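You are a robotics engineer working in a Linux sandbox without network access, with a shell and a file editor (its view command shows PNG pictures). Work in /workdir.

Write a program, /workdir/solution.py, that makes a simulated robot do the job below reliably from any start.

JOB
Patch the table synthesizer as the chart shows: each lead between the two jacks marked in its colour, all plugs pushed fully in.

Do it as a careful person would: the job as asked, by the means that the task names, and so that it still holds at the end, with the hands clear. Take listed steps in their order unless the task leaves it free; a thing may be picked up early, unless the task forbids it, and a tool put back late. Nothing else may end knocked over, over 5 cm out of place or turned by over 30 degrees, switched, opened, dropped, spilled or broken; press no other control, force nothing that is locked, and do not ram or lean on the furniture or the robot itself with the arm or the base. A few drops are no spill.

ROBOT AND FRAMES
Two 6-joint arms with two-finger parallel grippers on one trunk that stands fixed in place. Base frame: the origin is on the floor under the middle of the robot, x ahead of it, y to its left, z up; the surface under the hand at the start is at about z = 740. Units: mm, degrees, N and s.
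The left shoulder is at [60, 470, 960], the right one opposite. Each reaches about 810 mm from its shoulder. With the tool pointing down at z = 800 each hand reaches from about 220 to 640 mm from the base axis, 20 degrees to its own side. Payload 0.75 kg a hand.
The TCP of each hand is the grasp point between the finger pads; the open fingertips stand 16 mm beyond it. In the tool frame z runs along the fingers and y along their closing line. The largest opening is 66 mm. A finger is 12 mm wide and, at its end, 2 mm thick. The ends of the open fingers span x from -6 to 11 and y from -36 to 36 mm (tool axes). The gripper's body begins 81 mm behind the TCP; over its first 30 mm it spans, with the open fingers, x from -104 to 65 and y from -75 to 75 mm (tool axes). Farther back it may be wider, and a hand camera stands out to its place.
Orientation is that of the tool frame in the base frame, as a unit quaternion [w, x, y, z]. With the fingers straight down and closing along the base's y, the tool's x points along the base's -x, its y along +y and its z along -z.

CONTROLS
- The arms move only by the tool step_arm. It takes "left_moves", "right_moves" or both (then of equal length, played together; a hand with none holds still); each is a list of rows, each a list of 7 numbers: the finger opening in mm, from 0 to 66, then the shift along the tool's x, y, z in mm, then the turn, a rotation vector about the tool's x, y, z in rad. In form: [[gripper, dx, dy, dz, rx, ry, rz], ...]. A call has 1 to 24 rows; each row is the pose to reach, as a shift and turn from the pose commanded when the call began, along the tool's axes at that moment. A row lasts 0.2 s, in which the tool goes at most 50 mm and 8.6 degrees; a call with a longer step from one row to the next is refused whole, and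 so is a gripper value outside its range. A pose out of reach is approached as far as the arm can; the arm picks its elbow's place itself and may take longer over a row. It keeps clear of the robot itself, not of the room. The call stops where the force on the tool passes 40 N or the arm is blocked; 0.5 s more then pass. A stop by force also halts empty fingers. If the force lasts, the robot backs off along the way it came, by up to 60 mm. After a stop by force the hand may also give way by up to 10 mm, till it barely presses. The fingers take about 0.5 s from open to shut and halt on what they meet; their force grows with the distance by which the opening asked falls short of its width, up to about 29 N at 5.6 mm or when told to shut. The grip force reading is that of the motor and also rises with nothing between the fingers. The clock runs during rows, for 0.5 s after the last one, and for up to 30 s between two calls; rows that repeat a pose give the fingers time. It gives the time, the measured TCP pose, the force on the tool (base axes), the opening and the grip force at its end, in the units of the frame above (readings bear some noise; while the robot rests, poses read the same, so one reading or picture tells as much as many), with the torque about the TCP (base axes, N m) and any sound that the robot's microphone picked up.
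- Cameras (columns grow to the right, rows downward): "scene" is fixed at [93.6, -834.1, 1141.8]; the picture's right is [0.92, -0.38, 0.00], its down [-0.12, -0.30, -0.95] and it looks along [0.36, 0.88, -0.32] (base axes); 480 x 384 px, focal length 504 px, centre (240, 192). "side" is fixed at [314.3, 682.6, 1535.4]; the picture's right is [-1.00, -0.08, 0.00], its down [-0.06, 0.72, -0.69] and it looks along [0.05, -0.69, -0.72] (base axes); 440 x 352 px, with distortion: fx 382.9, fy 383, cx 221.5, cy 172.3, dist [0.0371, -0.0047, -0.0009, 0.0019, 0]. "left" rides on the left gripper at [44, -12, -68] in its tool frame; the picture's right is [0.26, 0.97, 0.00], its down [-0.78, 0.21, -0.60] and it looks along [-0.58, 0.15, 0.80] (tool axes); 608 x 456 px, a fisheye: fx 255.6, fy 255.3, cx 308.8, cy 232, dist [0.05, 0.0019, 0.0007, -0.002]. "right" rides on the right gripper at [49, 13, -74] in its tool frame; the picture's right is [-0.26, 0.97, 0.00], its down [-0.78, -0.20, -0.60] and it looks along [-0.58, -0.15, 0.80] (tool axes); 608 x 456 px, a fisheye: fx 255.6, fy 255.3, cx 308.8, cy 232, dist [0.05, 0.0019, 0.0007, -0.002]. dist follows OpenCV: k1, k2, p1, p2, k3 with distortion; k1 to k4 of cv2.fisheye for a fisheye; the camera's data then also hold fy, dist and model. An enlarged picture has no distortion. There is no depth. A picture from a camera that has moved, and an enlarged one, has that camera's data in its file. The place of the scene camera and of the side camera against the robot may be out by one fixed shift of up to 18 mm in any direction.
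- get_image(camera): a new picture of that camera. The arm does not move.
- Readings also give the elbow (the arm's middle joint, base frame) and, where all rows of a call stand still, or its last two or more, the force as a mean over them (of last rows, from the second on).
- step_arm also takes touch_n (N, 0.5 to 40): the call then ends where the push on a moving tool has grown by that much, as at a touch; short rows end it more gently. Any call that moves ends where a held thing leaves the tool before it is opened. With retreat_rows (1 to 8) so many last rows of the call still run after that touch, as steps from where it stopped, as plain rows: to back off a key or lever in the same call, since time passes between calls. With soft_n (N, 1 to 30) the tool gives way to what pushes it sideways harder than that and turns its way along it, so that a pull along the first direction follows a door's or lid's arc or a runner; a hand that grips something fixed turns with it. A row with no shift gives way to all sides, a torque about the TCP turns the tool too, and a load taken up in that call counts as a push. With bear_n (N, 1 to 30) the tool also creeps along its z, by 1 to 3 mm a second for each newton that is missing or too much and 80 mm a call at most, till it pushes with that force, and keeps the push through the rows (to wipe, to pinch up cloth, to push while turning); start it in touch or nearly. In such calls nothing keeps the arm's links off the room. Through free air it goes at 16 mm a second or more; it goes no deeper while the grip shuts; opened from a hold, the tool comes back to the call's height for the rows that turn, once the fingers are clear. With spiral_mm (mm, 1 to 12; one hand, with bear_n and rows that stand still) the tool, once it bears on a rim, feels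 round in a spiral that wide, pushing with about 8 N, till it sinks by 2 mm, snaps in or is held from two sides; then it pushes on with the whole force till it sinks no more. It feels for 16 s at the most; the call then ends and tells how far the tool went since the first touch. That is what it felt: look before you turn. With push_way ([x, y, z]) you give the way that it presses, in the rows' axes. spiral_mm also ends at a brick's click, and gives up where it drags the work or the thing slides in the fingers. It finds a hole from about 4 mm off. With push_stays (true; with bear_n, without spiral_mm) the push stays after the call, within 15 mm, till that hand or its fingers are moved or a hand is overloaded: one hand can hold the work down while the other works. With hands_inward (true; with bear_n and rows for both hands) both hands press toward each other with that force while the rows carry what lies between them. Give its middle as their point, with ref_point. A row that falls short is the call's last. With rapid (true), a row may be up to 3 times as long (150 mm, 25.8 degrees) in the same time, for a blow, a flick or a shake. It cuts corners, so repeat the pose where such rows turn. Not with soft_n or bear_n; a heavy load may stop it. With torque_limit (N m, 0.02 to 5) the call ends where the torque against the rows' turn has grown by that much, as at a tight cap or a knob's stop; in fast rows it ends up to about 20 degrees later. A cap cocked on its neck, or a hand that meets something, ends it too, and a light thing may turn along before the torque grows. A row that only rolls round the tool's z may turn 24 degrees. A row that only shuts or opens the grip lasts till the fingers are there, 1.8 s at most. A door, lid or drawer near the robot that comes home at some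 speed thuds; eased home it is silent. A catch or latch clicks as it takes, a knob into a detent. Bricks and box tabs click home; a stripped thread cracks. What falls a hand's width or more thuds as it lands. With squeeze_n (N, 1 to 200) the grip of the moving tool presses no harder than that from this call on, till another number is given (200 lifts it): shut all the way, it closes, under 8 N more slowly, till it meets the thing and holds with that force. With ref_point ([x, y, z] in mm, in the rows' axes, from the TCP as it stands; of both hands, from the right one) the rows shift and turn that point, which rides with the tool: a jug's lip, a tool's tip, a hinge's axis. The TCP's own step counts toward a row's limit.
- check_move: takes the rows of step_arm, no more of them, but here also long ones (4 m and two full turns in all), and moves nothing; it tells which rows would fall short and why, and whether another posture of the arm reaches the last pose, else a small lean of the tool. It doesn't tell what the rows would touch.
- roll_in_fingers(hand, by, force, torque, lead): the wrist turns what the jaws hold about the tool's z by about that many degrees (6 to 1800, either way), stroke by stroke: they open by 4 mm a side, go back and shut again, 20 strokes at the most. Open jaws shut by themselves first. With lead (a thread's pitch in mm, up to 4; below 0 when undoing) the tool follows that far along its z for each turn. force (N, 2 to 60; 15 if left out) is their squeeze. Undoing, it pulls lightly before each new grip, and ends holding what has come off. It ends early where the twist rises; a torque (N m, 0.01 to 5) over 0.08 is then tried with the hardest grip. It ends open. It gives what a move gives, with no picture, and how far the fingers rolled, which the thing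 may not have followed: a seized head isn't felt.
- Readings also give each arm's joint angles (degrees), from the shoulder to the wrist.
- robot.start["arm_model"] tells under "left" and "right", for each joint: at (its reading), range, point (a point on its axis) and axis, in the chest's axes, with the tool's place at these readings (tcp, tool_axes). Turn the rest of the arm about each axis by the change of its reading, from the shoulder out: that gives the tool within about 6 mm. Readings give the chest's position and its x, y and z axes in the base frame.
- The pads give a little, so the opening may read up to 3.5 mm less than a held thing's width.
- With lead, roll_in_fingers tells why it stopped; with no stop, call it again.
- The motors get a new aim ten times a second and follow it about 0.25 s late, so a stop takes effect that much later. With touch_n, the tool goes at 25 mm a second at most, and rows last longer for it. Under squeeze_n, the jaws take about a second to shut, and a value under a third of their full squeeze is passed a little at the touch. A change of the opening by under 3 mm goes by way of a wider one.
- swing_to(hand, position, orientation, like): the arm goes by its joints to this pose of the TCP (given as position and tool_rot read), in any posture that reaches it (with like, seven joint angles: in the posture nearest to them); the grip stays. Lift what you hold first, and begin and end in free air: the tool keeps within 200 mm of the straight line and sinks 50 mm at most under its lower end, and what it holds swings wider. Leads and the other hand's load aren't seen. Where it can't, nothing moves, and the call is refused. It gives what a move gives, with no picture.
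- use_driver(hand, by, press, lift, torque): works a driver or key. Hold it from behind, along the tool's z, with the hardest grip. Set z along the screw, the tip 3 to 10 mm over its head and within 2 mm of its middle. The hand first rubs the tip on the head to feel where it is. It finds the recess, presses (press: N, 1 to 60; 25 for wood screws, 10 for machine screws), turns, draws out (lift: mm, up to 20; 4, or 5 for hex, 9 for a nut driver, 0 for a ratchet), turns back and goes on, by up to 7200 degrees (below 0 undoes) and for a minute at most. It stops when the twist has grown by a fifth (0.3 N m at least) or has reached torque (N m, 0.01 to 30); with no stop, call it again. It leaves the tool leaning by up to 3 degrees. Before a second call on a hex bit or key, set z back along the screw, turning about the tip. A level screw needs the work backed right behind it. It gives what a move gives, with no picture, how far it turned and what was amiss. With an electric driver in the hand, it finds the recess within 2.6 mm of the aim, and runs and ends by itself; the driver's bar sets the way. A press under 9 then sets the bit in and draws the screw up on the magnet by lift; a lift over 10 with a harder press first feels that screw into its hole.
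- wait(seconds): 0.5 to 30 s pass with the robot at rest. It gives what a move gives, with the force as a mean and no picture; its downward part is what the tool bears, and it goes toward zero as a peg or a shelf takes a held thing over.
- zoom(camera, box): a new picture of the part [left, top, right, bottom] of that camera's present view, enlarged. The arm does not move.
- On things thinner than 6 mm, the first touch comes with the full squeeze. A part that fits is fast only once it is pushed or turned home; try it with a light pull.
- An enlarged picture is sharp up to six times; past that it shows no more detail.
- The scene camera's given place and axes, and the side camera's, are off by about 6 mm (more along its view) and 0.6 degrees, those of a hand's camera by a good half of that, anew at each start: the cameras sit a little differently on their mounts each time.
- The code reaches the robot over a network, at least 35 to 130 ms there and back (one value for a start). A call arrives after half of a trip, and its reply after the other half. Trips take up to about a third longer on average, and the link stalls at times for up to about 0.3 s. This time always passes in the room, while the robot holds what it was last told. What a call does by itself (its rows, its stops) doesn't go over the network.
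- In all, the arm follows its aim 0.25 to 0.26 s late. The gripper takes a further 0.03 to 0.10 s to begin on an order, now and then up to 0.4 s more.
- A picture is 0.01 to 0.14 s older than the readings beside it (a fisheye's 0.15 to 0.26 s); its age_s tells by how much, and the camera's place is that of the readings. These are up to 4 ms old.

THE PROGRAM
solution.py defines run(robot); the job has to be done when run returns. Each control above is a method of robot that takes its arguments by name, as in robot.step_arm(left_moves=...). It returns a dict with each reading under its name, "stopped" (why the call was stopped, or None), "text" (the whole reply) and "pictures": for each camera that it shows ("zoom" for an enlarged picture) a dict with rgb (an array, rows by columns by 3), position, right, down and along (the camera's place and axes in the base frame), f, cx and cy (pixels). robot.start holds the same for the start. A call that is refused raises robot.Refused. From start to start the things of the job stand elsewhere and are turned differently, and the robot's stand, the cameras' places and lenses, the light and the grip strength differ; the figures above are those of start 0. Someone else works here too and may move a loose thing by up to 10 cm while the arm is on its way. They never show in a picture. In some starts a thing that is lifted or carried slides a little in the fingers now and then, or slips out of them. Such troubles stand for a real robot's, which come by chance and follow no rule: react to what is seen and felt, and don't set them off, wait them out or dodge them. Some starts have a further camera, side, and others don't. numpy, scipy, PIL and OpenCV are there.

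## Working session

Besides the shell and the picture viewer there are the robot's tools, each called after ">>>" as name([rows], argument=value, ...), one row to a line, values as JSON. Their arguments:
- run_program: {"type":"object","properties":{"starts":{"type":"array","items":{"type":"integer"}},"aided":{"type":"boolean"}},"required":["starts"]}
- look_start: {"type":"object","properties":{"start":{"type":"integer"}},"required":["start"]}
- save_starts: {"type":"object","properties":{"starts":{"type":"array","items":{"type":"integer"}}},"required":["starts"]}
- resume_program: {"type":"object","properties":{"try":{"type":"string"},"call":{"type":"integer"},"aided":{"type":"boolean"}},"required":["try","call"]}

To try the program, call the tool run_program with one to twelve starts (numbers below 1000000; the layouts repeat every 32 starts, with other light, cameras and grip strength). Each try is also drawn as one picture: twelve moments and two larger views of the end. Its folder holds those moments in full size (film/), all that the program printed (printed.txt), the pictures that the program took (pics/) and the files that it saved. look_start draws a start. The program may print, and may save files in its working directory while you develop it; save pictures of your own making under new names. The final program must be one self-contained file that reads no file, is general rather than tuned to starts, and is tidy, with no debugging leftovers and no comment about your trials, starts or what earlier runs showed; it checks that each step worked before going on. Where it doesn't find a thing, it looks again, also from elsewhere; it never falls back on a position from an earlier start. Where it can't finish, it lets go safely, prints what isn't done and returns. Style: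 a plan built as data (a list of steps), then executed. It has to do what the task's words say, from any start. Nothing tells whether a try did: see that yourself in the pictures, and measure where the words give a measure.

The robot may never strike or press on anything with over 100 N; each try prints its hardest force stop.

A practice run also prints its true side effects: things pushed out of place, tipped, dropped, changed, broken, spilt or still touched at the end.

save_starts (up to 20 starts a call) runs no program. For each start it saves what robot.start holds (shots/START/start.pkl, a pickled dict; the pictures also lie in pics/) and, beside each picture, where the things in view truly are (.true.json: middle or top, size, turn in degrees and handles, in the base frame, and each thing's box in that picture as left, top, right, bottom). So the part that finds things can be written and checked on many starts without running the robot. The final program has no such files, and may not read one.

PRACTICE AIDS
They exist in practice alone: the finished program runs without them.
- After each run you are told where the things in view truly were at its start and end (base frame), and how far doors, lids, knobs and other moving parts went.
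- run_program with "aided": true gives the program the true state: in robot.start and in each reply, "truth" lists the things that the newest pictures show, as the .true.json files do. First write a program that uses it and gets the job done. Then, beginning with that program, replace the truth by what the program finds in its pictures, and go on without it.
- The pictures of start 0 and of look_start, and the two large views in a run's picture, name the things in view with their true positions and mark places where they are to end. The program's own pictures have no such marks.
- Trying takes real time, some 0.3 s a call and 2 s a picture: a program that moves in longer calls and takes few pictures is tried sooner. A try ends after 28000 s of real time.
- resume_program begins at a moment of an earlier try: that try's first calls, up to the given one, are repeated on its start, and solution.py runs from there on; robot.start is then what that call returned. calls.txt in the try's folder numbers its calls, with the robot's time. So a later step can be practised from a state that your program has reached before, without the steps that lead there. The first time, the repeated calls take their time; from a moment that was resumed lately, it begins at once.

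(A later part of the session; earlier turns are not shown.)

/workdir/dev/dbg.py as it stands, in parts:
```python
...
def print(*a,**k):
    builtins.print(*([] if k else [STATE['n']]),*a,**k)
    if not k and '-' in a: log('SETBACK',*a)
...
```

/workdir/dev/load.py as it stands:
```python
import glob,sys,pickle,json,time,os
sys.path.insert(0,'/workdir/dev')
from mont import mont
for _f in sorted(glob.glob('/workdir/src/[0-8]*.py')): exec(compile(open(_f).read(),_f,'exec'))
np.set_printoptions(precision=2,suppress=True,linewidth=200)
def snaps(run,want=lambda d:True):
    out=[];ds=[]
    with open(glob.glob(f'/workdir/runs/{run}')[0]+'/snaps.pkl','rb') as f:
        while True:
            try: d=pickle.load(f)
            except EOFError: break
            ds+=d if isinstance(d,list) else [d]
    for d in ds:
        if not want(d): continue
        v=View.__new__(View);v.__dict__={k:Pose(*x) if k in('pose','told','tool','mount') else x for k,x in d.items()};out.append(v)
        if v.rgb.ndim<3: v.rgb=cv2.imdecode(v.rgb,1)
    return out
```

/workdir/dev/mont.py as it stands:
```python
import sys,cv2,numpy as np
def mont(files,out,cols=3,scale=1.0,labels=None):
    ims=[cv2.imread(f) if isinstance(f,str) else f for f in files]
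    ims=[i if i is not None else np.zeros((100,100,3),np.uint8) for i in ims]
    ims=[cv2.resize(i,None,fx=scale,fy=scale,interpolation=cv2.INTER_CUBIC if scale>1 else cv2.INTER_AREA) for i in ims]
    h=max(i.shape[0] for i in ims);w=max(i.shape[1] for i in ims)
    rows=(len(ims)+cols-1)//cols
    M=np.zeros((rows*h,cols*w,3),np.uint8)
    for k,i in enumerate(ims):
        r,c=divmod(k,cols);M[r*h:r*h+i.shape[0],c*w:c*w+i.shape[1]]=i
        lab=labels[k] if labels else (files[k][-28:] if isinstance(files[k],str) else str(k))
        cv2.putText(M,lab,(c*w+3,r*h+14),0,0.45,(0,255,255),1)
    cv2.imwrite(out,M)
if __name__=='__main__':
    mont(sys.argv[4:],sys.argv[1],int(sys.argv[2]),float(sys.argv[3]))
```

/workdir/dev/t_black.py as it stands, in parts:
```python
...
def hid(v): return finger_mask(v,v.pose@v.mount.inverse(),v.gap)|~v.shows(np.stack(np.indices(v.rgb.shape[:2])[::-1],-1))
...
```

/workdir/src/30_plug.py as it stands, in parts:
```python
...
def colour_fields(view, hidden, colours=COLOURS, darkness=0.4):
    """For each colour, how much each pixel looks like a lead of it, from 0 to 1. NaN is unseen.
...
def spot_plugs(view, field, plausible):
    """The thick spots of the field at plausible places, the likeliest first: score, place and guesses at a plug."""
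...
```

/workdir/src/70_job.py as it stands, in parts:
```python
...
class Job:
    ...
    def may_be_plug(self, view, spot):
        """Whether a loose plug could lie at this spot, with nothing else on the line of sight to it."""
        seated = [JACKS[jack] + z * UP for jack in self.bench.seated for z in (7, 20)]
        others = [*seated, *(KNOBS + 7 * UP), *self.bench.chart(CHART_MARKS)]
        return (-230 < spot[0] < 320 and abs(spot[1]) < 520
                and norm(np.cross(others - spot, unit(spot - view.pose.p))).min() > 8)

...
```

View /workdir/view/a.png

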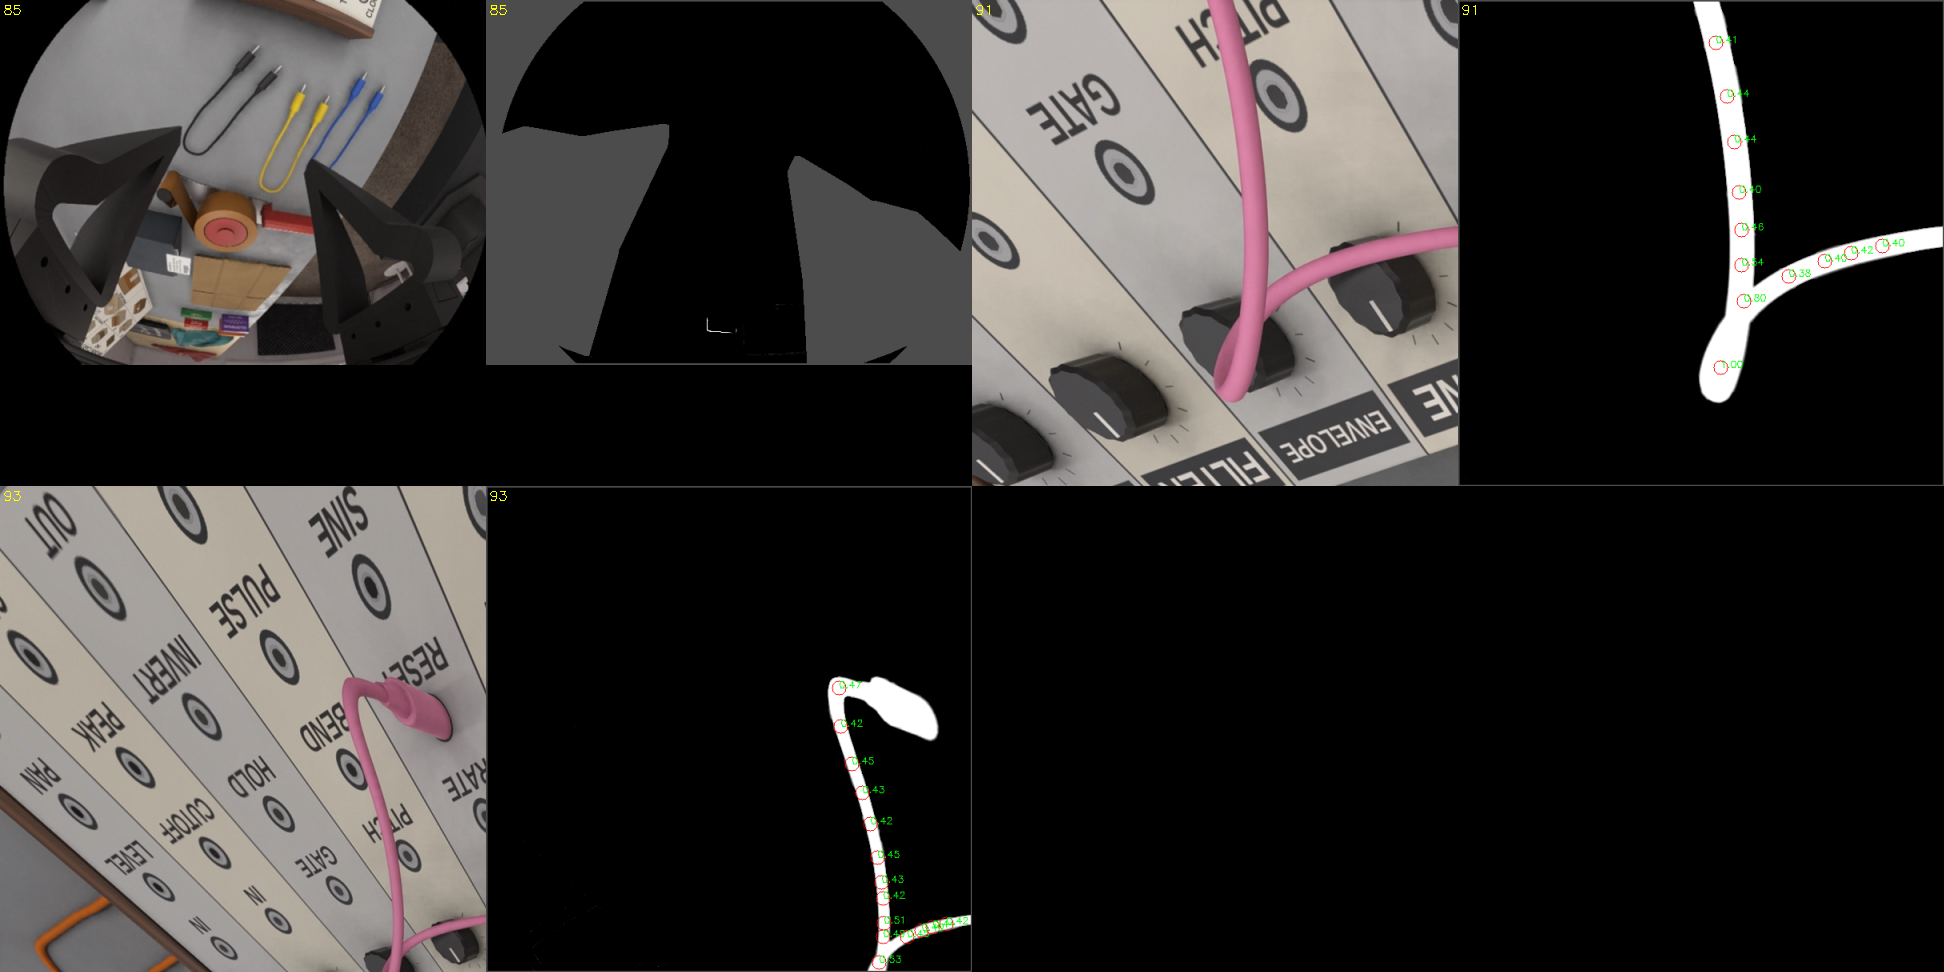

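```bash
cd /workdir/dev; python3 - <<'EOF'
from load import *
from t_black import hid
S=pickle.load(open('/workdir/shots/2/start.pkl','rb'))
class R: start=S
job=Job(R());job.bench.seated={5:'pink'}
for v in snaps('022_start74',lambda d:84<d['n']<111 and d['by']=='look'):
    f=colour_fields(v,hid(v),['pink'])['pink'];print(v.n,[(round(float(s),2),p.round()) for s,p,_ in spot_plugs(v,f,lambda p:job.may_be_plug(v,p))[:2]])
EOF
```

```text
85 []
88 [(0.94, array([113., 147.,   6.])), (0.8, array([116., -86.,   6.]))]
90 [(0.98, array([109., 141.,   6.])), (0.96, array([114., 151.,   6.]))]
96 [(0.94, array([113., 147.,   6.])), (0.73, array([171.,  -1., -50.]))]
101 [(0.91, array([116., 152.,   6.])), (0.78, array([ 198., -111.,  -50.]))]
106 [(0.81, array([118., 155.,   6.])), (0.81, array([272.,  25., -50.]))]
```

>>> run_program(starts=[107,226,240,8,31,259,235,254,224,225,228,236])

```text
start 107: the program ran to its end; ended at 847 s after 680 calls; force stops 0; side effects: none; picture: runs/026_start107/film.png
truly, at the start (base frame, mm): red patch lead middle [451.0, -346.0, 743.0]; red plug middle [447.0, -249.0, 746.0], turned 116.0 degrees; red plug middle [485.0, -255.0, 746.0], turned 12.0 degrees; yellow patch lead middle [361.0, 338.0, 745.0]; yellow plug middle [344.0, 243.0, 746.0], turned 179.0 degrees; yellow plug middle [382.0, 243.0, 746.0], turned -166.0 degrees; pink patch lead middle [626.0, 339.0, 743.0]; pink plug middle [665.0, 250.0, 746.0], turned 53.0 degrees; pink plug middle [696.0, 271.0, 746.0], turned -167.0 degrees; green patch lead middle [375.0, -352.0, 743.0]; green plug middle [338.0, -262.0, 746.0], turned 31.0 degrees; green plug middle [375.0, -255.0, 746.0], turned -180.0 degrees; purple patch lead middle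 [614.0, -365.0, 743.0]; purple plug middle [591.0, -270.0, 746.0], turned 158.0 degrees; purple plug middle [629.0, -269.0, 746.0], turned 23.0 degrees; blue patch lead middle [384.0, 261.0, 743.0]
truly, at the end (base frame, mm): red patch lead middle [585.0, 99.0, 855.0]; red plug middle [537.0, 146.0, 807.0], turned 19.0 degrees; red plug middle [553.0, 36.0, 807.0], turned 32.0 degrees; yellow patch lead middle [561.0, 67.0, 858.0]; yellow plug middle [561.0, -19.0, 807.0], turned 142.0 degrees; yellow plug middle [505.0, 142.0, 807.0], turned 164.0 degrees; pink patch lead middle [471.0, 109.0, 894.0]; pink plug middle [513.0, 86.0, 807.0], turned -177.0 degrees; pink plug middle [442.0, 133.0, 807.0], turned -14.0 degrees; green patch lead middle [538.0, 80.0, 869.0]; green plug middle [482.0, 82.0, 807.0], turned 2.0 degrees; green plug middle [521.0, 31.0, 807.0], turned 31.0 degrees; purple patch lead middle [512.0, 9.0, 874.0]; purple plug middle [450.0, 77.0, 807.0], turned 28.0 degrees; purple plug middle [538.0, -79.0, 807.0], turned 6.0 degrees; blue patch lead middle [527.0, -52.0, 830.0]
680 All leads are patched.

start 226: the program ran to its end; ended at 1122 s after 903 calls; force stops 0; side effects: none; picture: runs/026_start226/film.png
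truly, at the start (base frame, mm): red patch lead middle [494.0, -340.0, 743.0]; red plug middle [444.0, -259.0, 746.0], turned 140.0 degrees; red plug middle [479.0, -243.0, 746.0], turned 46.0 degrees; yellow patch lead middle [457.0, 396.0, 743.0]; yellow plug middle [447.0, 300.0, 746.0], turned 54.0 degrees; yellow plug middle [484.0, 303.0, 746.0], turned 121.0 degrees; pink patch lead middle [650.0, 288.0, 743.0]; pink plug middle [629.0, 194.0, 746.0], turned 13.0 degrees; pink plug middle [666.0, 192.0, 746.0], turned 160.0 degrees; green patch lead middle [388.0, -327.0, 743.0]; green plug middle [364.0, -233.0, 746.0], turned 24.0 degrees; green plug middle [402.0, -231.0, 746.0], turned 172.0 degrees; purple patch lead middle [668.0, -315.0, 743.0]; purple plug middle [616.0, -233.0, 746.0], turned 177.0 degrees; purple plug middle [652.0, -219.0, 746.0], turned 42.0 degrees; blue patch lead middle [362.0, 337.0, 743.0]
truly, at the end (base frame, mm): red patch lead middle [523.0, 104.0, 844.0]; red plug middle [493.0, 39.0, 807.0], turned 6.0 degrees; red plug middle [482.0, 150.0, 808.0], turned 89.0 degrees; yellow patch lead middle [502.0, 71.0, 851.0]; yellow plug middle [498.0, -17.0, 807.0], turned 140.0 degrees; yellow plug middle [451.0, 147.0, 807.0], turned 159.0 degrees; pink patch lead middle [461.0, 106.0, 840.0]; pink plug middle [455.0, 91.0, 807.0], turned 177.0 degrees; pink plug middle [387.0, 141.0, 807.0], turned -126.0 degrees; green patch lead middle [478.0, 80.0, 878.0]; green plug middle [424.0, 88.0, 807.0], turned -11.0 degrees; green plug middle [461.0, 36.0, 807.0], turned 10.0 degrees; purple patch lead middle [458.0, 19.0, 867.0]; purple plug middle [392.0, 85.0, 807.0], turned -2.0 degrees; purple plug middle [471.0, -76.0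, 807.0], turned 4.0 degrees; blue patch lead middle [465.0, -23.0, 835.0]
252 patch pink - the fingers stand 5.5 mm apart, which is not a plug
338 patch pink - the fingers stand 1.6 mm apart, which is not a plug
372 patch pink - the fingers stand 0.0 mm apart, which is not a plug
406 patch pink - the plug is not where it was seen
903 All leads are patched.

start 240: the program ran to its end; ended at 957 s after 736 calls; force stops 0; side effects: none; picture: runs/026_start240/film.png
truly, at the start (base frame, mm): red patch lead middle [533.0, -195.0, 748.0]; red plug middle [462.0, -131.0, 746.0], turned -127.0 degrees; red plug middle [482.0, -121.0, 747.0], turned -142.0 degrees; yellow patch lead middle [476.0, 478.0, 743.0]; yellow plug middle [441.0, 388.0, 746.0], turned 23.0 degrees; yellow plug middle [479.0, 381.0, 746.0], turned 123.0 degrees; pink patch lead middle [700.0, 338.0, 743.0]; pink plug middle [652.0, 253.0, 746.0], turned -3.0 degrees; pink plug middle [688.0, 241.0, 746.0], turned 143.0 degrees; green patch lead middle [389.0, -224.0, 743.0]; green plug middle [352.0, -135.0, 746.0], turned 32.0 degrees; green plug middle [389.0, -127.0, 746.0], turned -180.0 degrees; purple patch lead middle [616.0, -219.0, 743.0]; purple plug middle [601.0, -123.0, 746.0], turned 128.0 degrees; purple plug middle [639.0, -124.0, 746.0], turned 43.0 degrees; blue patch lead middle [346.0, 462.0, 743.0]
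truly, at the end (base frame, mm): red patch lead middle [553.0, 183.0, 848.0]; red plug middle [521.0, 247.0, 807.0], turned -149.0 degrees; red plug middle [507.0, 136.0, 807.0], turned -66.0 degrees; yellow patch lead middle [471.0, 135.0, 840.0]; yellow plug middle [489.0, 251.0, 808.0], turned 178.0 degrees; yellow plug middle [500.0, 80.0, 807.0], turned -80.0 degrees; pink patch lead middle [500.0, 252.0, 856.0]; pink plug middle [425.0, 259.0, 807.0], turned 176.0 degrees; pink plug middle [482.0, 195.0, 807.0], turned -153.0 degrees; green patch lead middle [510.0, 175.0, 854.0]; green plug middle [450.0, 199.0, 807.0], turned 28.0 degrees; green plug middle [475.0, 140.0, 807.0], turned 75.0 degrees; purple patch lead middle [425.0, 131.0, 841.0]; purple plug middle [461.0, 29.0, 807.0], turned -23.0 degrees; purple plug middle [418.0, 203.0, 807.0], turned -131.0 degrees; blue patch lead middle [482.0, 105.0, 857.0]
736 All leads are patched.

start 8: the program ran to its end; ended at 833 s after 695 calls; force stops 0; side effects: none; picture: runs/026_start8/film.png
truly, at the start (base frame, mm): red patch lead middle [410.0, -302.0, 743.0]; red plug middle [381.0, -210.0, 746.0], turned 134.0 degrees; red plug middle [419.0, -206.0, 746.0], turned 26.0 degrees; yellow patch lead middle [435.0, 417.0, 748.0]; yellow plug middle [386.0, 342.0, 746.0], turned 155.0 degrees; yellow plug middle [416.0, 322.0, 746.0], turned 172.0 degrees; pink patch lead middle [638.0, 397.0, 743.0]; pink plug middle [589.0, 313.0, 746.0], turned -4.0 degrees; pink plug middle [625.0, 301.0, 746.0], turned 142.0 degrees; green patch lead middle [331.0, -326.0, 743.0]; green plug middle [298.0, -234.0, 746.0], turned 29.0 degrees; green plug middle [336.0, -229.0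, 746.0], turned 177.0 degrees; purple patch lead middle [576.0, -288.0, 743.0]; purple plug middle [569.0, -191.0, 746.0], turned 148.0 degrees; purple plug middle [607.0, -196.0, 746.0], turned 13.0 degrees; blue patch lead middle [342.0, 412.0, 743.0]
truly, at the end (base frame, mm): red patch lead middle [498.0, 143.0, 840.0]; red plug middle [481.0, 84.0, 807.0], turned 30.0 degrees; red plug middle [474.0, 195.0, 807.0], turned 76.0 degrees; yellow patch lead middle [481.0, 110.0, 853.0]; yellow plug middle [484.0, 28.0, 807.0], turned 79.0 degrees; yellow plug middle [442.0, 193.0, 807.0], turned 12.0 degrees; pink patch lead middle [399.0, 151.0, 884.0]; pink plug middle [446.0, 138.0, 807.0], turned 165.0 degrees; pink plug middle [379.0, 190.0, 807.0], turned 4.0 degrees; green patch lead middle [453.0, 111.0, 883.0]; green plug middle [449.0, 82.0, 807.0], turned 23.0 degrees; green plug middle [414.0, 136.0, 807.0], turned 67.0 degrees; purple patch lead middle [435.0, 65.0, 852.0]; purple plug middle [455.0, -30.0, 807.0], turned 26.0 degrees; purple plug middle [382.0, 134.0, 807.0], turned -149.0 degrees; blue patch lead middle [454.0, 15.0, 835.0]
695 All leads are patched.

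start 31: the program ran to its end; ended at 1571 s after 1215 calls; force stops 0; side effects: none; picture: runs/026_start31/film.png
truly, at the start (base frame, mm): red patch lead middle [398.0, -349.0, 743.0]; red plug middle [397.0, -252.0, 746.0], turned 118.0 degrees; red plug middle [434.0, -259.0, 746.0], turned 9.0 degrees; yellow patch lead middle [316.0, 233.0, 743.0]; yellow plug middle [305.0, 137.0, 746.0], turned 156.0 degrees; yellow plug middle [342.0, 141.0, 746.0], turned 114.0 degrees; pink patch lead middle [615.0, 359.0, 743.0]; pink plug middle [600.0, 263.0, 746.0], turned 18.0 degrees; pink plug middle [638.0, 265.0, 746.0], turned 164.0 degrees; green patch lead middle [299.0, -325.0, 743.0]; green plug middle [311.0, -229.0, 746.0], turned 2.0 degrees; green plug middle [347.0, -241.0, 746.0], turned 150.0 degrees; purple patch lead middle [619.0, -324.0, 743.0]; purple plug middle [561.0, -247.0, 746.0], turned -179.0 degrees; purple plug middle [595.0, -230.0, 746.0], turned 46.0 degrees; blue patch lead middle [286.0, 306.0, 745.0]
truly, at the end (base frame, mm): red patch lead middle [530.0, 87.0, 855.0]; red plug middle [501.0, 21.0, 807.0], turned -8.0 degrees; red plug middle [500.0, 133.0, 807.0], turned 83.0 degrees; yellow patch lead middle [465.0, 20.0, 836.0]; yellow plug middle [468.0, 133.0, 807.0], turned 165.0 degrees; yellow plug middle [501.0, -35.0, 807.0], turned -72.0 degrees; pink patch lead middle [615.0, 359.0, 743.0]; pink plug middle [600.0, 263.0, 746.0], turned 18.0 degrees; pink plug middle [638.0, 265.0, 746.0], turned 164.0 degrees; green patch lead middle [468.0, 49.0, 886.0]; green plug middle [469.0, 21.0, 807.0], turned 2.0 degrees; green plug middle [436.0, 77.0, 807.0], turned 61.0 degrees;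 purple patch lead middle [462.0, 3.0, 869.0]; purple plug middle [404.0, 76.0, 807.0], turned 12.0 degrees; purple plug middle [469.0, -91.0, 807.0], turned 4.0 degrees; blue patch lead middle [449.0, -47.0, 850.0]
284 patch yellow - one end is still loose
373 patch pink - no loose plug was found within reach
419 patch pink - no loose plug was found within reach
460 patch pink - the plug is not where it was seen
508 patch pink - no loose plug was found within reach
546 patch pink - the plug is not where it was seen
584 patch pink - the plug is not where it was seen
1037 patch pink - the plug is not where it was seen
1076 patch pink - the plug is not where it was seen
1111 patch pink - the plug is not where it was seen
1160 patch pink - the plug is not where it was seen
1211 patch pink - the plug is not where it was seen
1215 Not patched: pink

start 259: the program ran to its end; ended at 817 s after 670 calls; force stops 0; side effects: none; picture: runs/026_start259/film.png
truly, at the start (base frame, mm): red patch lead middle [470.0, -420.0, 743.0]; red plug middle [444.0, -327.0, 746.0], turned 132.0 degrees; red plug middle [482.0, -325.0, 746.0], turned 24.0 degrees; yellow patch lead middle [448.0, 317.0, 743.0]; yellow plug middle [426.0, 223.0, 746.0], turned 35.0 degrees; yellow plug middle [464.0, 222.0, 746.0], turned 127.0 degrees; pink patch lead middle [632.0, 328.0, 743.0]; pink plug middle [604.0, 235.0, 746.0], turned 7.0 degrees; pink plug middle [641.0, 232.0, 746.0], turned 159.0 degrees; green patch lead middle [361.0, -384.0, 743.0]; green plug middle [340.0, -289.0, 746.0], turned 22.0 degrees; green plug middle [378.0, -288.0, 746.0], turned 170.0 degrees; purple patch lead middle [686.0, -385.0, 743.0]; purple plug middle [635.0, -302.0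, 746.0], turned 176.0 degrees; purple plug middle [670.0, -289.0, 746.0], turned 41.0 degrees; blue patch lead middle [335.0, 326.0, 743.0]
truly, at the end (base frame, mm): red patch lead middle [564.0, 53.0, 860.0]; red plug middle [515.0, 102.0, 807.0], turned 4.0 degrees; red plug middle [533.0, -8.0, 807.0], turned 16.0 degrees; yellow patch lead middle [540.0, 23.0, 857.0]; yellow plug middle [542.0, -64.0, 807.0], turned 120.0 degrees; yellow plug middle [484.0, 96.0, 807.0], turned 158.0 degrees; pink patch lead middle [459.0, 57.0, 889.0]; pink plug middle [492.0, 42.0, 807.0], turned -177.0 degrees; pink plug middle [421.0, 86.0, 807.0], turned -19.0 degrees; green patch lead middle [515.0, 33.0, 876.0]; green plug middle [461.0, 36.0, 807.0], turned -12.0 degrees; green plug middle [501.0, -14.0, 807.0], turned 32.0 degrees; purple patch lead middle [493.0, -34.0, 859.0]; purple plug middle [519.0, -124.0, 807.0], turned 1.0 degrees; purple plug middle [429.0, 31.0, 807.0], turned -151.0 degrees; blue patch lead middle [517.0, -48.0, 854.0]
670 All leads are patched.

start 235: the program ran to its end; ended at 1248 s after 1030 calls; force stops 0; side effects: none; picture: runs/026_start235/film.png
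truly, at the start (base frame, mm): red patch lead middle [451.0, -346.0, 743.0]; red plug middle [447.0, -249.0, 746.0], turned 116.0 degrees; red plug middle [485.0, -255.0, 746.0], turned 12.0 degrees; yellow patch lead middle [361.0, 338.0, 745.0]; yellow plug middle [344.0, 243.0, 746.0], turned 179.0 degrees; yellow plug middle [382.0, 243.0, 746.0], turned -166.0 degrees; pink patch lead middle [626.0, 338.0, 743.0]; pink plug middle [665.0, 249.0, 746.0], turned 53.0 degrees; pink plug middle [696.0, 271.0, 746.0], turned -167.0 degrees; green patch lead middle [375.0, -352.0, 743.0]; green plug middle [338.0, -262.0, 746.0], turned 31.0 degrees; green plug middle [375.0, -255.0, 746.0], turned -180.0 degrees; purple patch lead middle [614.0, -365.0, 743.0]; purple plug middle [591.0, -271.0, 746.0], turned 158.0 degrees; purple plug middle [629.0, -269.0, 746.0], turned 23.0 degrees; blue patch lead middle [384.0, 261.0, 743.0]
truly, at the end (base frame, mm): red patch lead middle [594.0, 100.0, 864.0]; red plug middle [549.0, 151.0, 807.0], turned 9.0 degrees; red plug middle [561.0, 40.0, 807.0], turned 19.0 degrees; yellow patch lead middle [567.0, 70.0, 859.0]; yellow plug middle [566.0, -16.0, 808.0], turned 136.0 degrees; yellow plug middle [517.0, 148.0, 807.0], turned 159.0 degrees; pink patch lead middle [496.0, 71.0, 861.0]; pink plug middle [523.0, 92.0, 807.0], turned 179.0 degrees; pink plug middle [454.0, 141.0, 807.0], turned -58.0 degrees; green patch lead middle [554.0, 74.0, 865.0]; green plug middle [491.0, 89.0, 807.0], turned 11.0 degrees; green plug middle [529.0, 36.0, 807.0], turned 32.0 degrees; purple patch lead middle [518.0, 17.0, 862.0]; purple plug middle [540.0, -75.0, 807.0], turned 3.0 degrees; purple plug middle [459.0, 85.0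, 807.0], turned -101.0 degrees; blue patch lead middle [538.0, -40.0, 832.0]
182 patch yellow - the fingers stand 0.6 mm apart, which is not a plug
403 patch blue - the plug is not where it was seen
423 patch blue - the plug is not where it was seen
738 patch black - the fingers stand 0.0 mm apart, which is not a plug
780 patch black - the fingers stand 0.0 mm apart, which is not a plug
1030 All leads are patched.

start 254: the program ran to its end; ended at 840 s after 669 calls; force stops 0; side effects: none; picture: runs/026_start254/film.png
truly, at the start (base frame, mm): red patch lead middle [433.0, -341.0, 743.0]; red plug middle [411.0, -248.0, 746.0], turned 44.0 degrees; red plug middle [444.0, -245.0, 746.0], turned 33.0 degrees; yellow patch lead middle [377.0, 229.0, 746.0]; yellow plug middle [349.0, 139.0, 746.0], turned 37.0 degrees; yellow plug middle [382.0, 157.0, 746.0], turned -159.0 degrees; pink patch lead middle [625.0, 337.0, 743.0]; pink plug middle [607.0, 242.0, 746.0], turned 15.0 degrees; pink plug middle [645.0, 242.0, 746.0], turned 162.0 degrees; green patch lead middle [310.0, -320.0, 742.0]; green plug middle [336.0, -226.0, 746.0], turned -27.0 degrees; green plug middle [370.0, -243.0, 746.0], turned -27.0 degrees; purple patch lead middle [611.0, -326.0, 743.0]; purple plug middle [606.0, -229.0, 746.0], turned 120.0 degrees; purple plug middle [644.0, -235.0, 746.0], turned 38.0 degrees; blue patch lead middle [356.0, 327.0, 743.0]
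truly, at the end (base frame, mm): red patch lead middle [587.0, 88.0, 865.0]; red plug middle [548.0, 141.0, 807.0], turned 0.0 degrees; red plug middle [549.0, 30.0, 807.0], turned 18.0 degrees; yellow patch lead middle [550.0, 55.0, 855.0]; yellow plug middle [516.0, 141.0, 807.0], turned -180.0 degrees; yellow plug middle [549.0, -27.0, 807.0], turned 16.0 degrees; pink patch lead middle [470.0, 80.0, 845.0]; pink plug middle [516.0, 85.0, 807.0], turned 160.0 degrees; pink plug middle [452.0, 141.0, 807.0], turned -7.0 degrees; green patch lead middle [542.0, 70.0, 872.0]; green plug middle [485.0, 85.0, 807.0], turned 3.0 degrees; green plug middle [516.0, 29.0, 807.0], turned 24.0 degrees; purple patch lead middle [504.0, 12.0, 858.0]; purple plug middle [517.0, -83.0, 807.0], turned 4.0 degrees; purple plug middle [452.0, 85.0, 807.0], turned -139.0 degrees; blue patch lead middle [528.0, -10.0, 857.0]
669 All leads are patched.

start 224: the program ran to its end; ended at 809 s after 624 calls; force stops 0; side effects: none; picture: runs/026_start224/film.png
truly, at the start (base frame, mm): red patch lead middle [408.0, -335.0, 743.0]; red plug middle [402.0, -239.0, 746.0], turned 121.0 degrees; red plug middle [439.0, -244.0, 746.0], turned 13.0 degrees; yellow patch lead middle [393.0, 324.0, 743.0]; yellow plug middle [392.0, 227.0, 746.0], turned 44.0 degrees; yellow plug middle [429.0, 235.0, 746.0], turned 144.0 degrees; pink patch lead middle [623.0, 323.0, 743.0]; pink plug middle [596.0, 229.0, 746.0], turned 10.0 degrees; pink plug middle [634.0, 226.0, 746.0], turned 157.0 degrees; green patch lead middle [275.0, -318.0, 743.0]; green plug middle [303.0, -225.0, 746.0], turned -23.0 degrees; green plug middle [336.0, -243.0, 746.0], turned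 107.0 degrees; purple patch lead middle [605.0, -277.0, 743.0]; purple plug middle [598.0, -180.0, 746.0], turned 149.0 degrees; purple plug middle [636.0, -185.0, 746.0], turned 14.0 degrees; blue patch lead middle [300.0, 315.0, 743.0]
truly, at the end (base frame, mm): red patch lead middle [522.0, 81.0, 853.0]; red plug middle [484.0, 136.0, 807.0], turned 17.0 degrees; red plug middle [478.0, 25.0, 807.0], turned 5.0 degrees; yellow patch lead middle [489.0, 53.0, 855.0]; yellow plug middle [452.0, 138.0, 807.0], turned 163.0 degrees; yellow plug middle [475.0, -31.0, 807.0], turned -68.0 degrees; pink patch lead middle [464.0, 135.0, 857.0]; pink plug middle [449.0, 82.0, 807.0], turned 178.0 degrees; pink plug middle [389.0, 142.0, 807.0], turned 5.0 degrees; green patch lead middle [472.0, 66.0, 874.0]; green plug middle [418.0, 84.0, 807.0], turned -18.0 degrees; green plug middle [446.0, 26.0, 807.0], turned 21.0 degrees; purple patch lead middle [427.0, 9.0, 849.0]; purple plug middle [440.0, -85.0, 807.0], turned 17.0 degrees; purple plug middle [386.0, 85.0, 807.0], turned 170.0 degrees; blue patch lead middle [415.0, -60.0, 843.0]
624 All leads are patched.

start 225: the program ran to its end; ended at 842 s after 658 calls; force stops 0; side effects: none; picture: runs/026_start225/film.png
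truly, at the start (base frame, mm): red patch lead middle [427.0, -240.0, 743.0]; red plug middle [408.0, -151.0, 746.0], turned 3.0 degrees; red plug middle [441.0, -140.0, 746.0], turned 157.0 degrees; yellow patch lead middle [429.0, 492.0, 743.0]; yellow plug middle [389.0, 404.0, 746.0], turned 35.0 degrees; yellow plug middle [426.0, 395.0, 746.0], turned 102.0 degrees; pink patch lead middle [591.0, 489.0, 743.0]; pink plug middle [559.0, 397.0, 746.0], turned 10.0 degrees; pink plug middle [596.0, 392.0, 746.0], turned 150.0 degrees; green patch lead middle [331.0, -237.0, 746.0]; green plug middle [301.0, -148.0, 746.0], turned 10.0 degrees; green plug middle [354.0, -147.0, 746.0], turned -18.0 degrees; purple patch lead middle [578.0, -216.0, 743.0]; purple plug middle [576.0, -119.0, 746.0], turned 145.0 degrees; purple plug middle [614.0, -126.0, 746.0], turned 10.0 degrees; blue patch lead middle [288.0, 413.0, 743.0]
truly, at the end (base frame, mm): red patch lead middle [540.0, 186.0, 845.0]; red plug middle [499.0, 135.0, 807.0], turned 105.0 degrees; red plug middle [501.0, 246.0, 807.0], turned 23.0 degrees; yellow patch lead middle [513.0, 165.0, 858.0]; yellow plug middle [498.0, 79.0, 807.0], turned 165.0 degrees; yellow plug middle [469.0, 247.0, 807.0], turned 172.0 degrees; pink patch lead middle [482.0, 246.0, 855.0]; pink plug middle [405.0, 248.0, 807.0], turned -165.0 degrees; pink plug middle [468.0, 191.0, 807.0], turned 172.0 degrees; green patch lead middle [493.0, 179.0, 855.0]; green plug middle [467.0, 135.0, 807.0], turned 171.0 degrees; green plug middle [436.0, 192.0, 807.0], turned 156.0 degrees; purple patch lead middle [454.0, 119.0, 860.0]; purple plug middle [464.0, 23.0, 807.0], turned -1.0 degrees; purple plug middle [404.0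, 192.0, 807.0], turned -171.0 degrees; blue patch lead middle [476.0, 99.0, 860.0]
658 All leads are patched.

start 228: the program ran to its end; ended at 861 s after 701 calls; force stops 0; side effects: none; picture: runs/026_start228/film.png
truly, at the start (base frame, mm): red patch lead middle [508.0, -330.0, 743.0]; red plug middle [440.0, -258.0, 746.0], turned 129.0 degrees; red plug middle [474.0, -242.0, 746.0], turned -154.0 degrees; yellow patch lead middle [459.0, 360.0, 743.0]; yellow plug middle [427.0, 269.0, 746.0], turned 25.0 degrees; yellow plug middle [464.0, 264.0, 746.0], turned 125.0 degrees; pink patch lead middle [628.0, 399.0, 753.0]; pink plug middle [638.0, 306.0, 746.0], turned 3.0 degrees; pink plug middle [653.0, 308.0, 746.0], turned 16.0 degrees; green patch lead middle [317.0, -291.0, 743.0]; green plug middle [339.0, -196.0, 746.0], turned -21.0 degrees; green plug middle [373.0, -212.0, 746.0], turned -19.0 degrees; purple patch lead middle [662.0, -316.0, 743.0]; purple plug middle [641.0, -221.0, 746.0], turned 157.0 degrees; purple plug middle [679.0, -220.0, 746.0], turned 22.0 degrees; blue patch lead middle [357.0, 376.0, 743.0]
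truly, at the end (base frame, mm): red patch lead middle [588.0, 99.0, 842.0]; red plug middle [549.0, 36.0, 807.0], turned 17.0 degrees; red plug middle [556.0, 147.0, 807.0], turned 78.0 degrees; yellow patch lead middle [565.0, 67.0, 857.0]; yellow plug middle [545.0, -20.0, 807.0], turned 149.0 degrees; yellow plug middle [524.0, 149.0, 807.0], turned -179.0 degrees; pink patch lead middle [536.0, 145.0, 853.0]; pink plug middle [520.0, 93.0, 807.0], turned -83.0 degrees; pink plug middle [461.0, 154.0, 807.0], turned -25.0 degrees; green patch lead middle [525.0, 79.0, 865.0]; green plug middle [517.0, 38.0, 807.0], turned 16.0 degrees; green plug middle [488.0, 96.0, 807.0], turned 60.0 degrees; purple patch lead middle [500.0, 21.0, 866.0]; purple plug middle [509.0, -74.0, 807.0], turned 0.0 degrees; purple plug middle [457.0, 98.0, 807.0], turned -151.0 degrees; blue patch lead middle [528.0, -1.0, 856.0]
420 patch blue - the fingers stand 0.0 mm apart, which is not a plug
701 All leads are patched.

start 236: the program ran to its end; ended at 1063 s after 905 calls; force stops 0; side effects: none; picture: runs/026_start236/film.png
truly, at the start (base frame, mm): red patch lead middle [403.0, -383.0, 743.0]; red plug middle [399.0, -286.0, 746.0], turned 116.0 degrees; red plug middle [436.0, -292.0, 746.0], turned 12.0 degrees; yellow patch lead middle [386.0, 291.0, 743.0]; yellow plug middle [373.0, 195.0, 746.0], turned 36.0 degrees; yellow plug middle [411.0, 197.0, 746.0], turned 136.0 degrees; pink patch lead middle [613.0, 293.0, 743.0]; pink plug middle [572.0, 205.0, 746.0], turned 1.0 degrees; pink plug middle [609.0, 196.0, 746.0], turned 148.0 degrees; green patch lead middle [346.0, -402.0, 743.0]; green plug middle [315.0, -310.0,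 746.0], turned 28.0 degrees; green plug middle [352.0, -305.0, 746.0], turned 177.0 degrees; purple patch lead middle [655.0, -377.0, 743.0]; purple plug middle [587.0, -307.0, 746.0], turned -171.0 degrees; purple plug middle [619.0, -287.0, 746.0], turned 54.0 degrees; blue patch lead middle [326.0, 301.0, 743.0]
truly, at the end (base frame, mm): red patch lead middle [529.0, 52.0, 846.0]; red plug middle [477.0, 97.0, 807.0], turned 34.0 degrees; red plug middle [499.0, -12.0, 807.0], turned 21.0 degrees; yellow patch lead middle [497.0, 13.0, 852.0]; yellow plug middle [446.0, 91.0, 807.0], turned -178.0 degrees; yellow plug middle [510.0, -68.0, 808.0], turned -121.0 degrees; pink patch lead middle [413.0, 48.0, 856.0]; pink plug middle [457.0, 36.0, 807.0], turned 165.0 degrees; pink plug middle [383.0, 79.0, 807.0], turned -3.0 degrees; green patch lead middle [481.0, 24.0, 877.0]; green plug middle [425.0, 30.0, 807.0], turned -2.0 degrees; green plug middle [467.0, -19.0, 807.0], turned 19.0 degrees; purple patch lead middle [418.0, -34.0, 832.0]; purple plug middle [489.0, -128.0, 808.0], turned 10.0 degrees; purple plug middle [394.0, 23.0, 807.0], turned -128.0 degrees; blue patch lead middle [476.0, -100.0, 831.0]
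634 patch black - the plug is not where it was seen
662 patch black - the plug is not where it was seen
724 patch black - the plug is stuck
905 All leads are patched.
```

```bash
cd /workdir; ls; wc -l src/*; ls runs | tail -20
```

```text
__pycache__
dev
old
pics
runs
shots
solution.py
src
start0
view
   11 src/00_head.py
  152 src/10_geometry.py
   15 src/12_search.py
   47 src/15_outline.py
  133 src/20_panel.py
   38 src/25_gripper.py
  199 src/30_plug.py
   49 src/32_held.py
   65 src/35_chart.py
   78 src/40_arm.py
  183 src/50_hand.py
  141 src/60_bench.py
  538 src/70_job.py
   35 src/80_run.py
 1684 total
022_start107
022_start162
022_start27
022_start28
022_start69
022_start73
022_start74
022_start80
026_start107
026_start224
026_start225
026_start226
026_start228
026_start235
026_start236
026_start240
026_start254
026_start259
026_start31
026_start8
```

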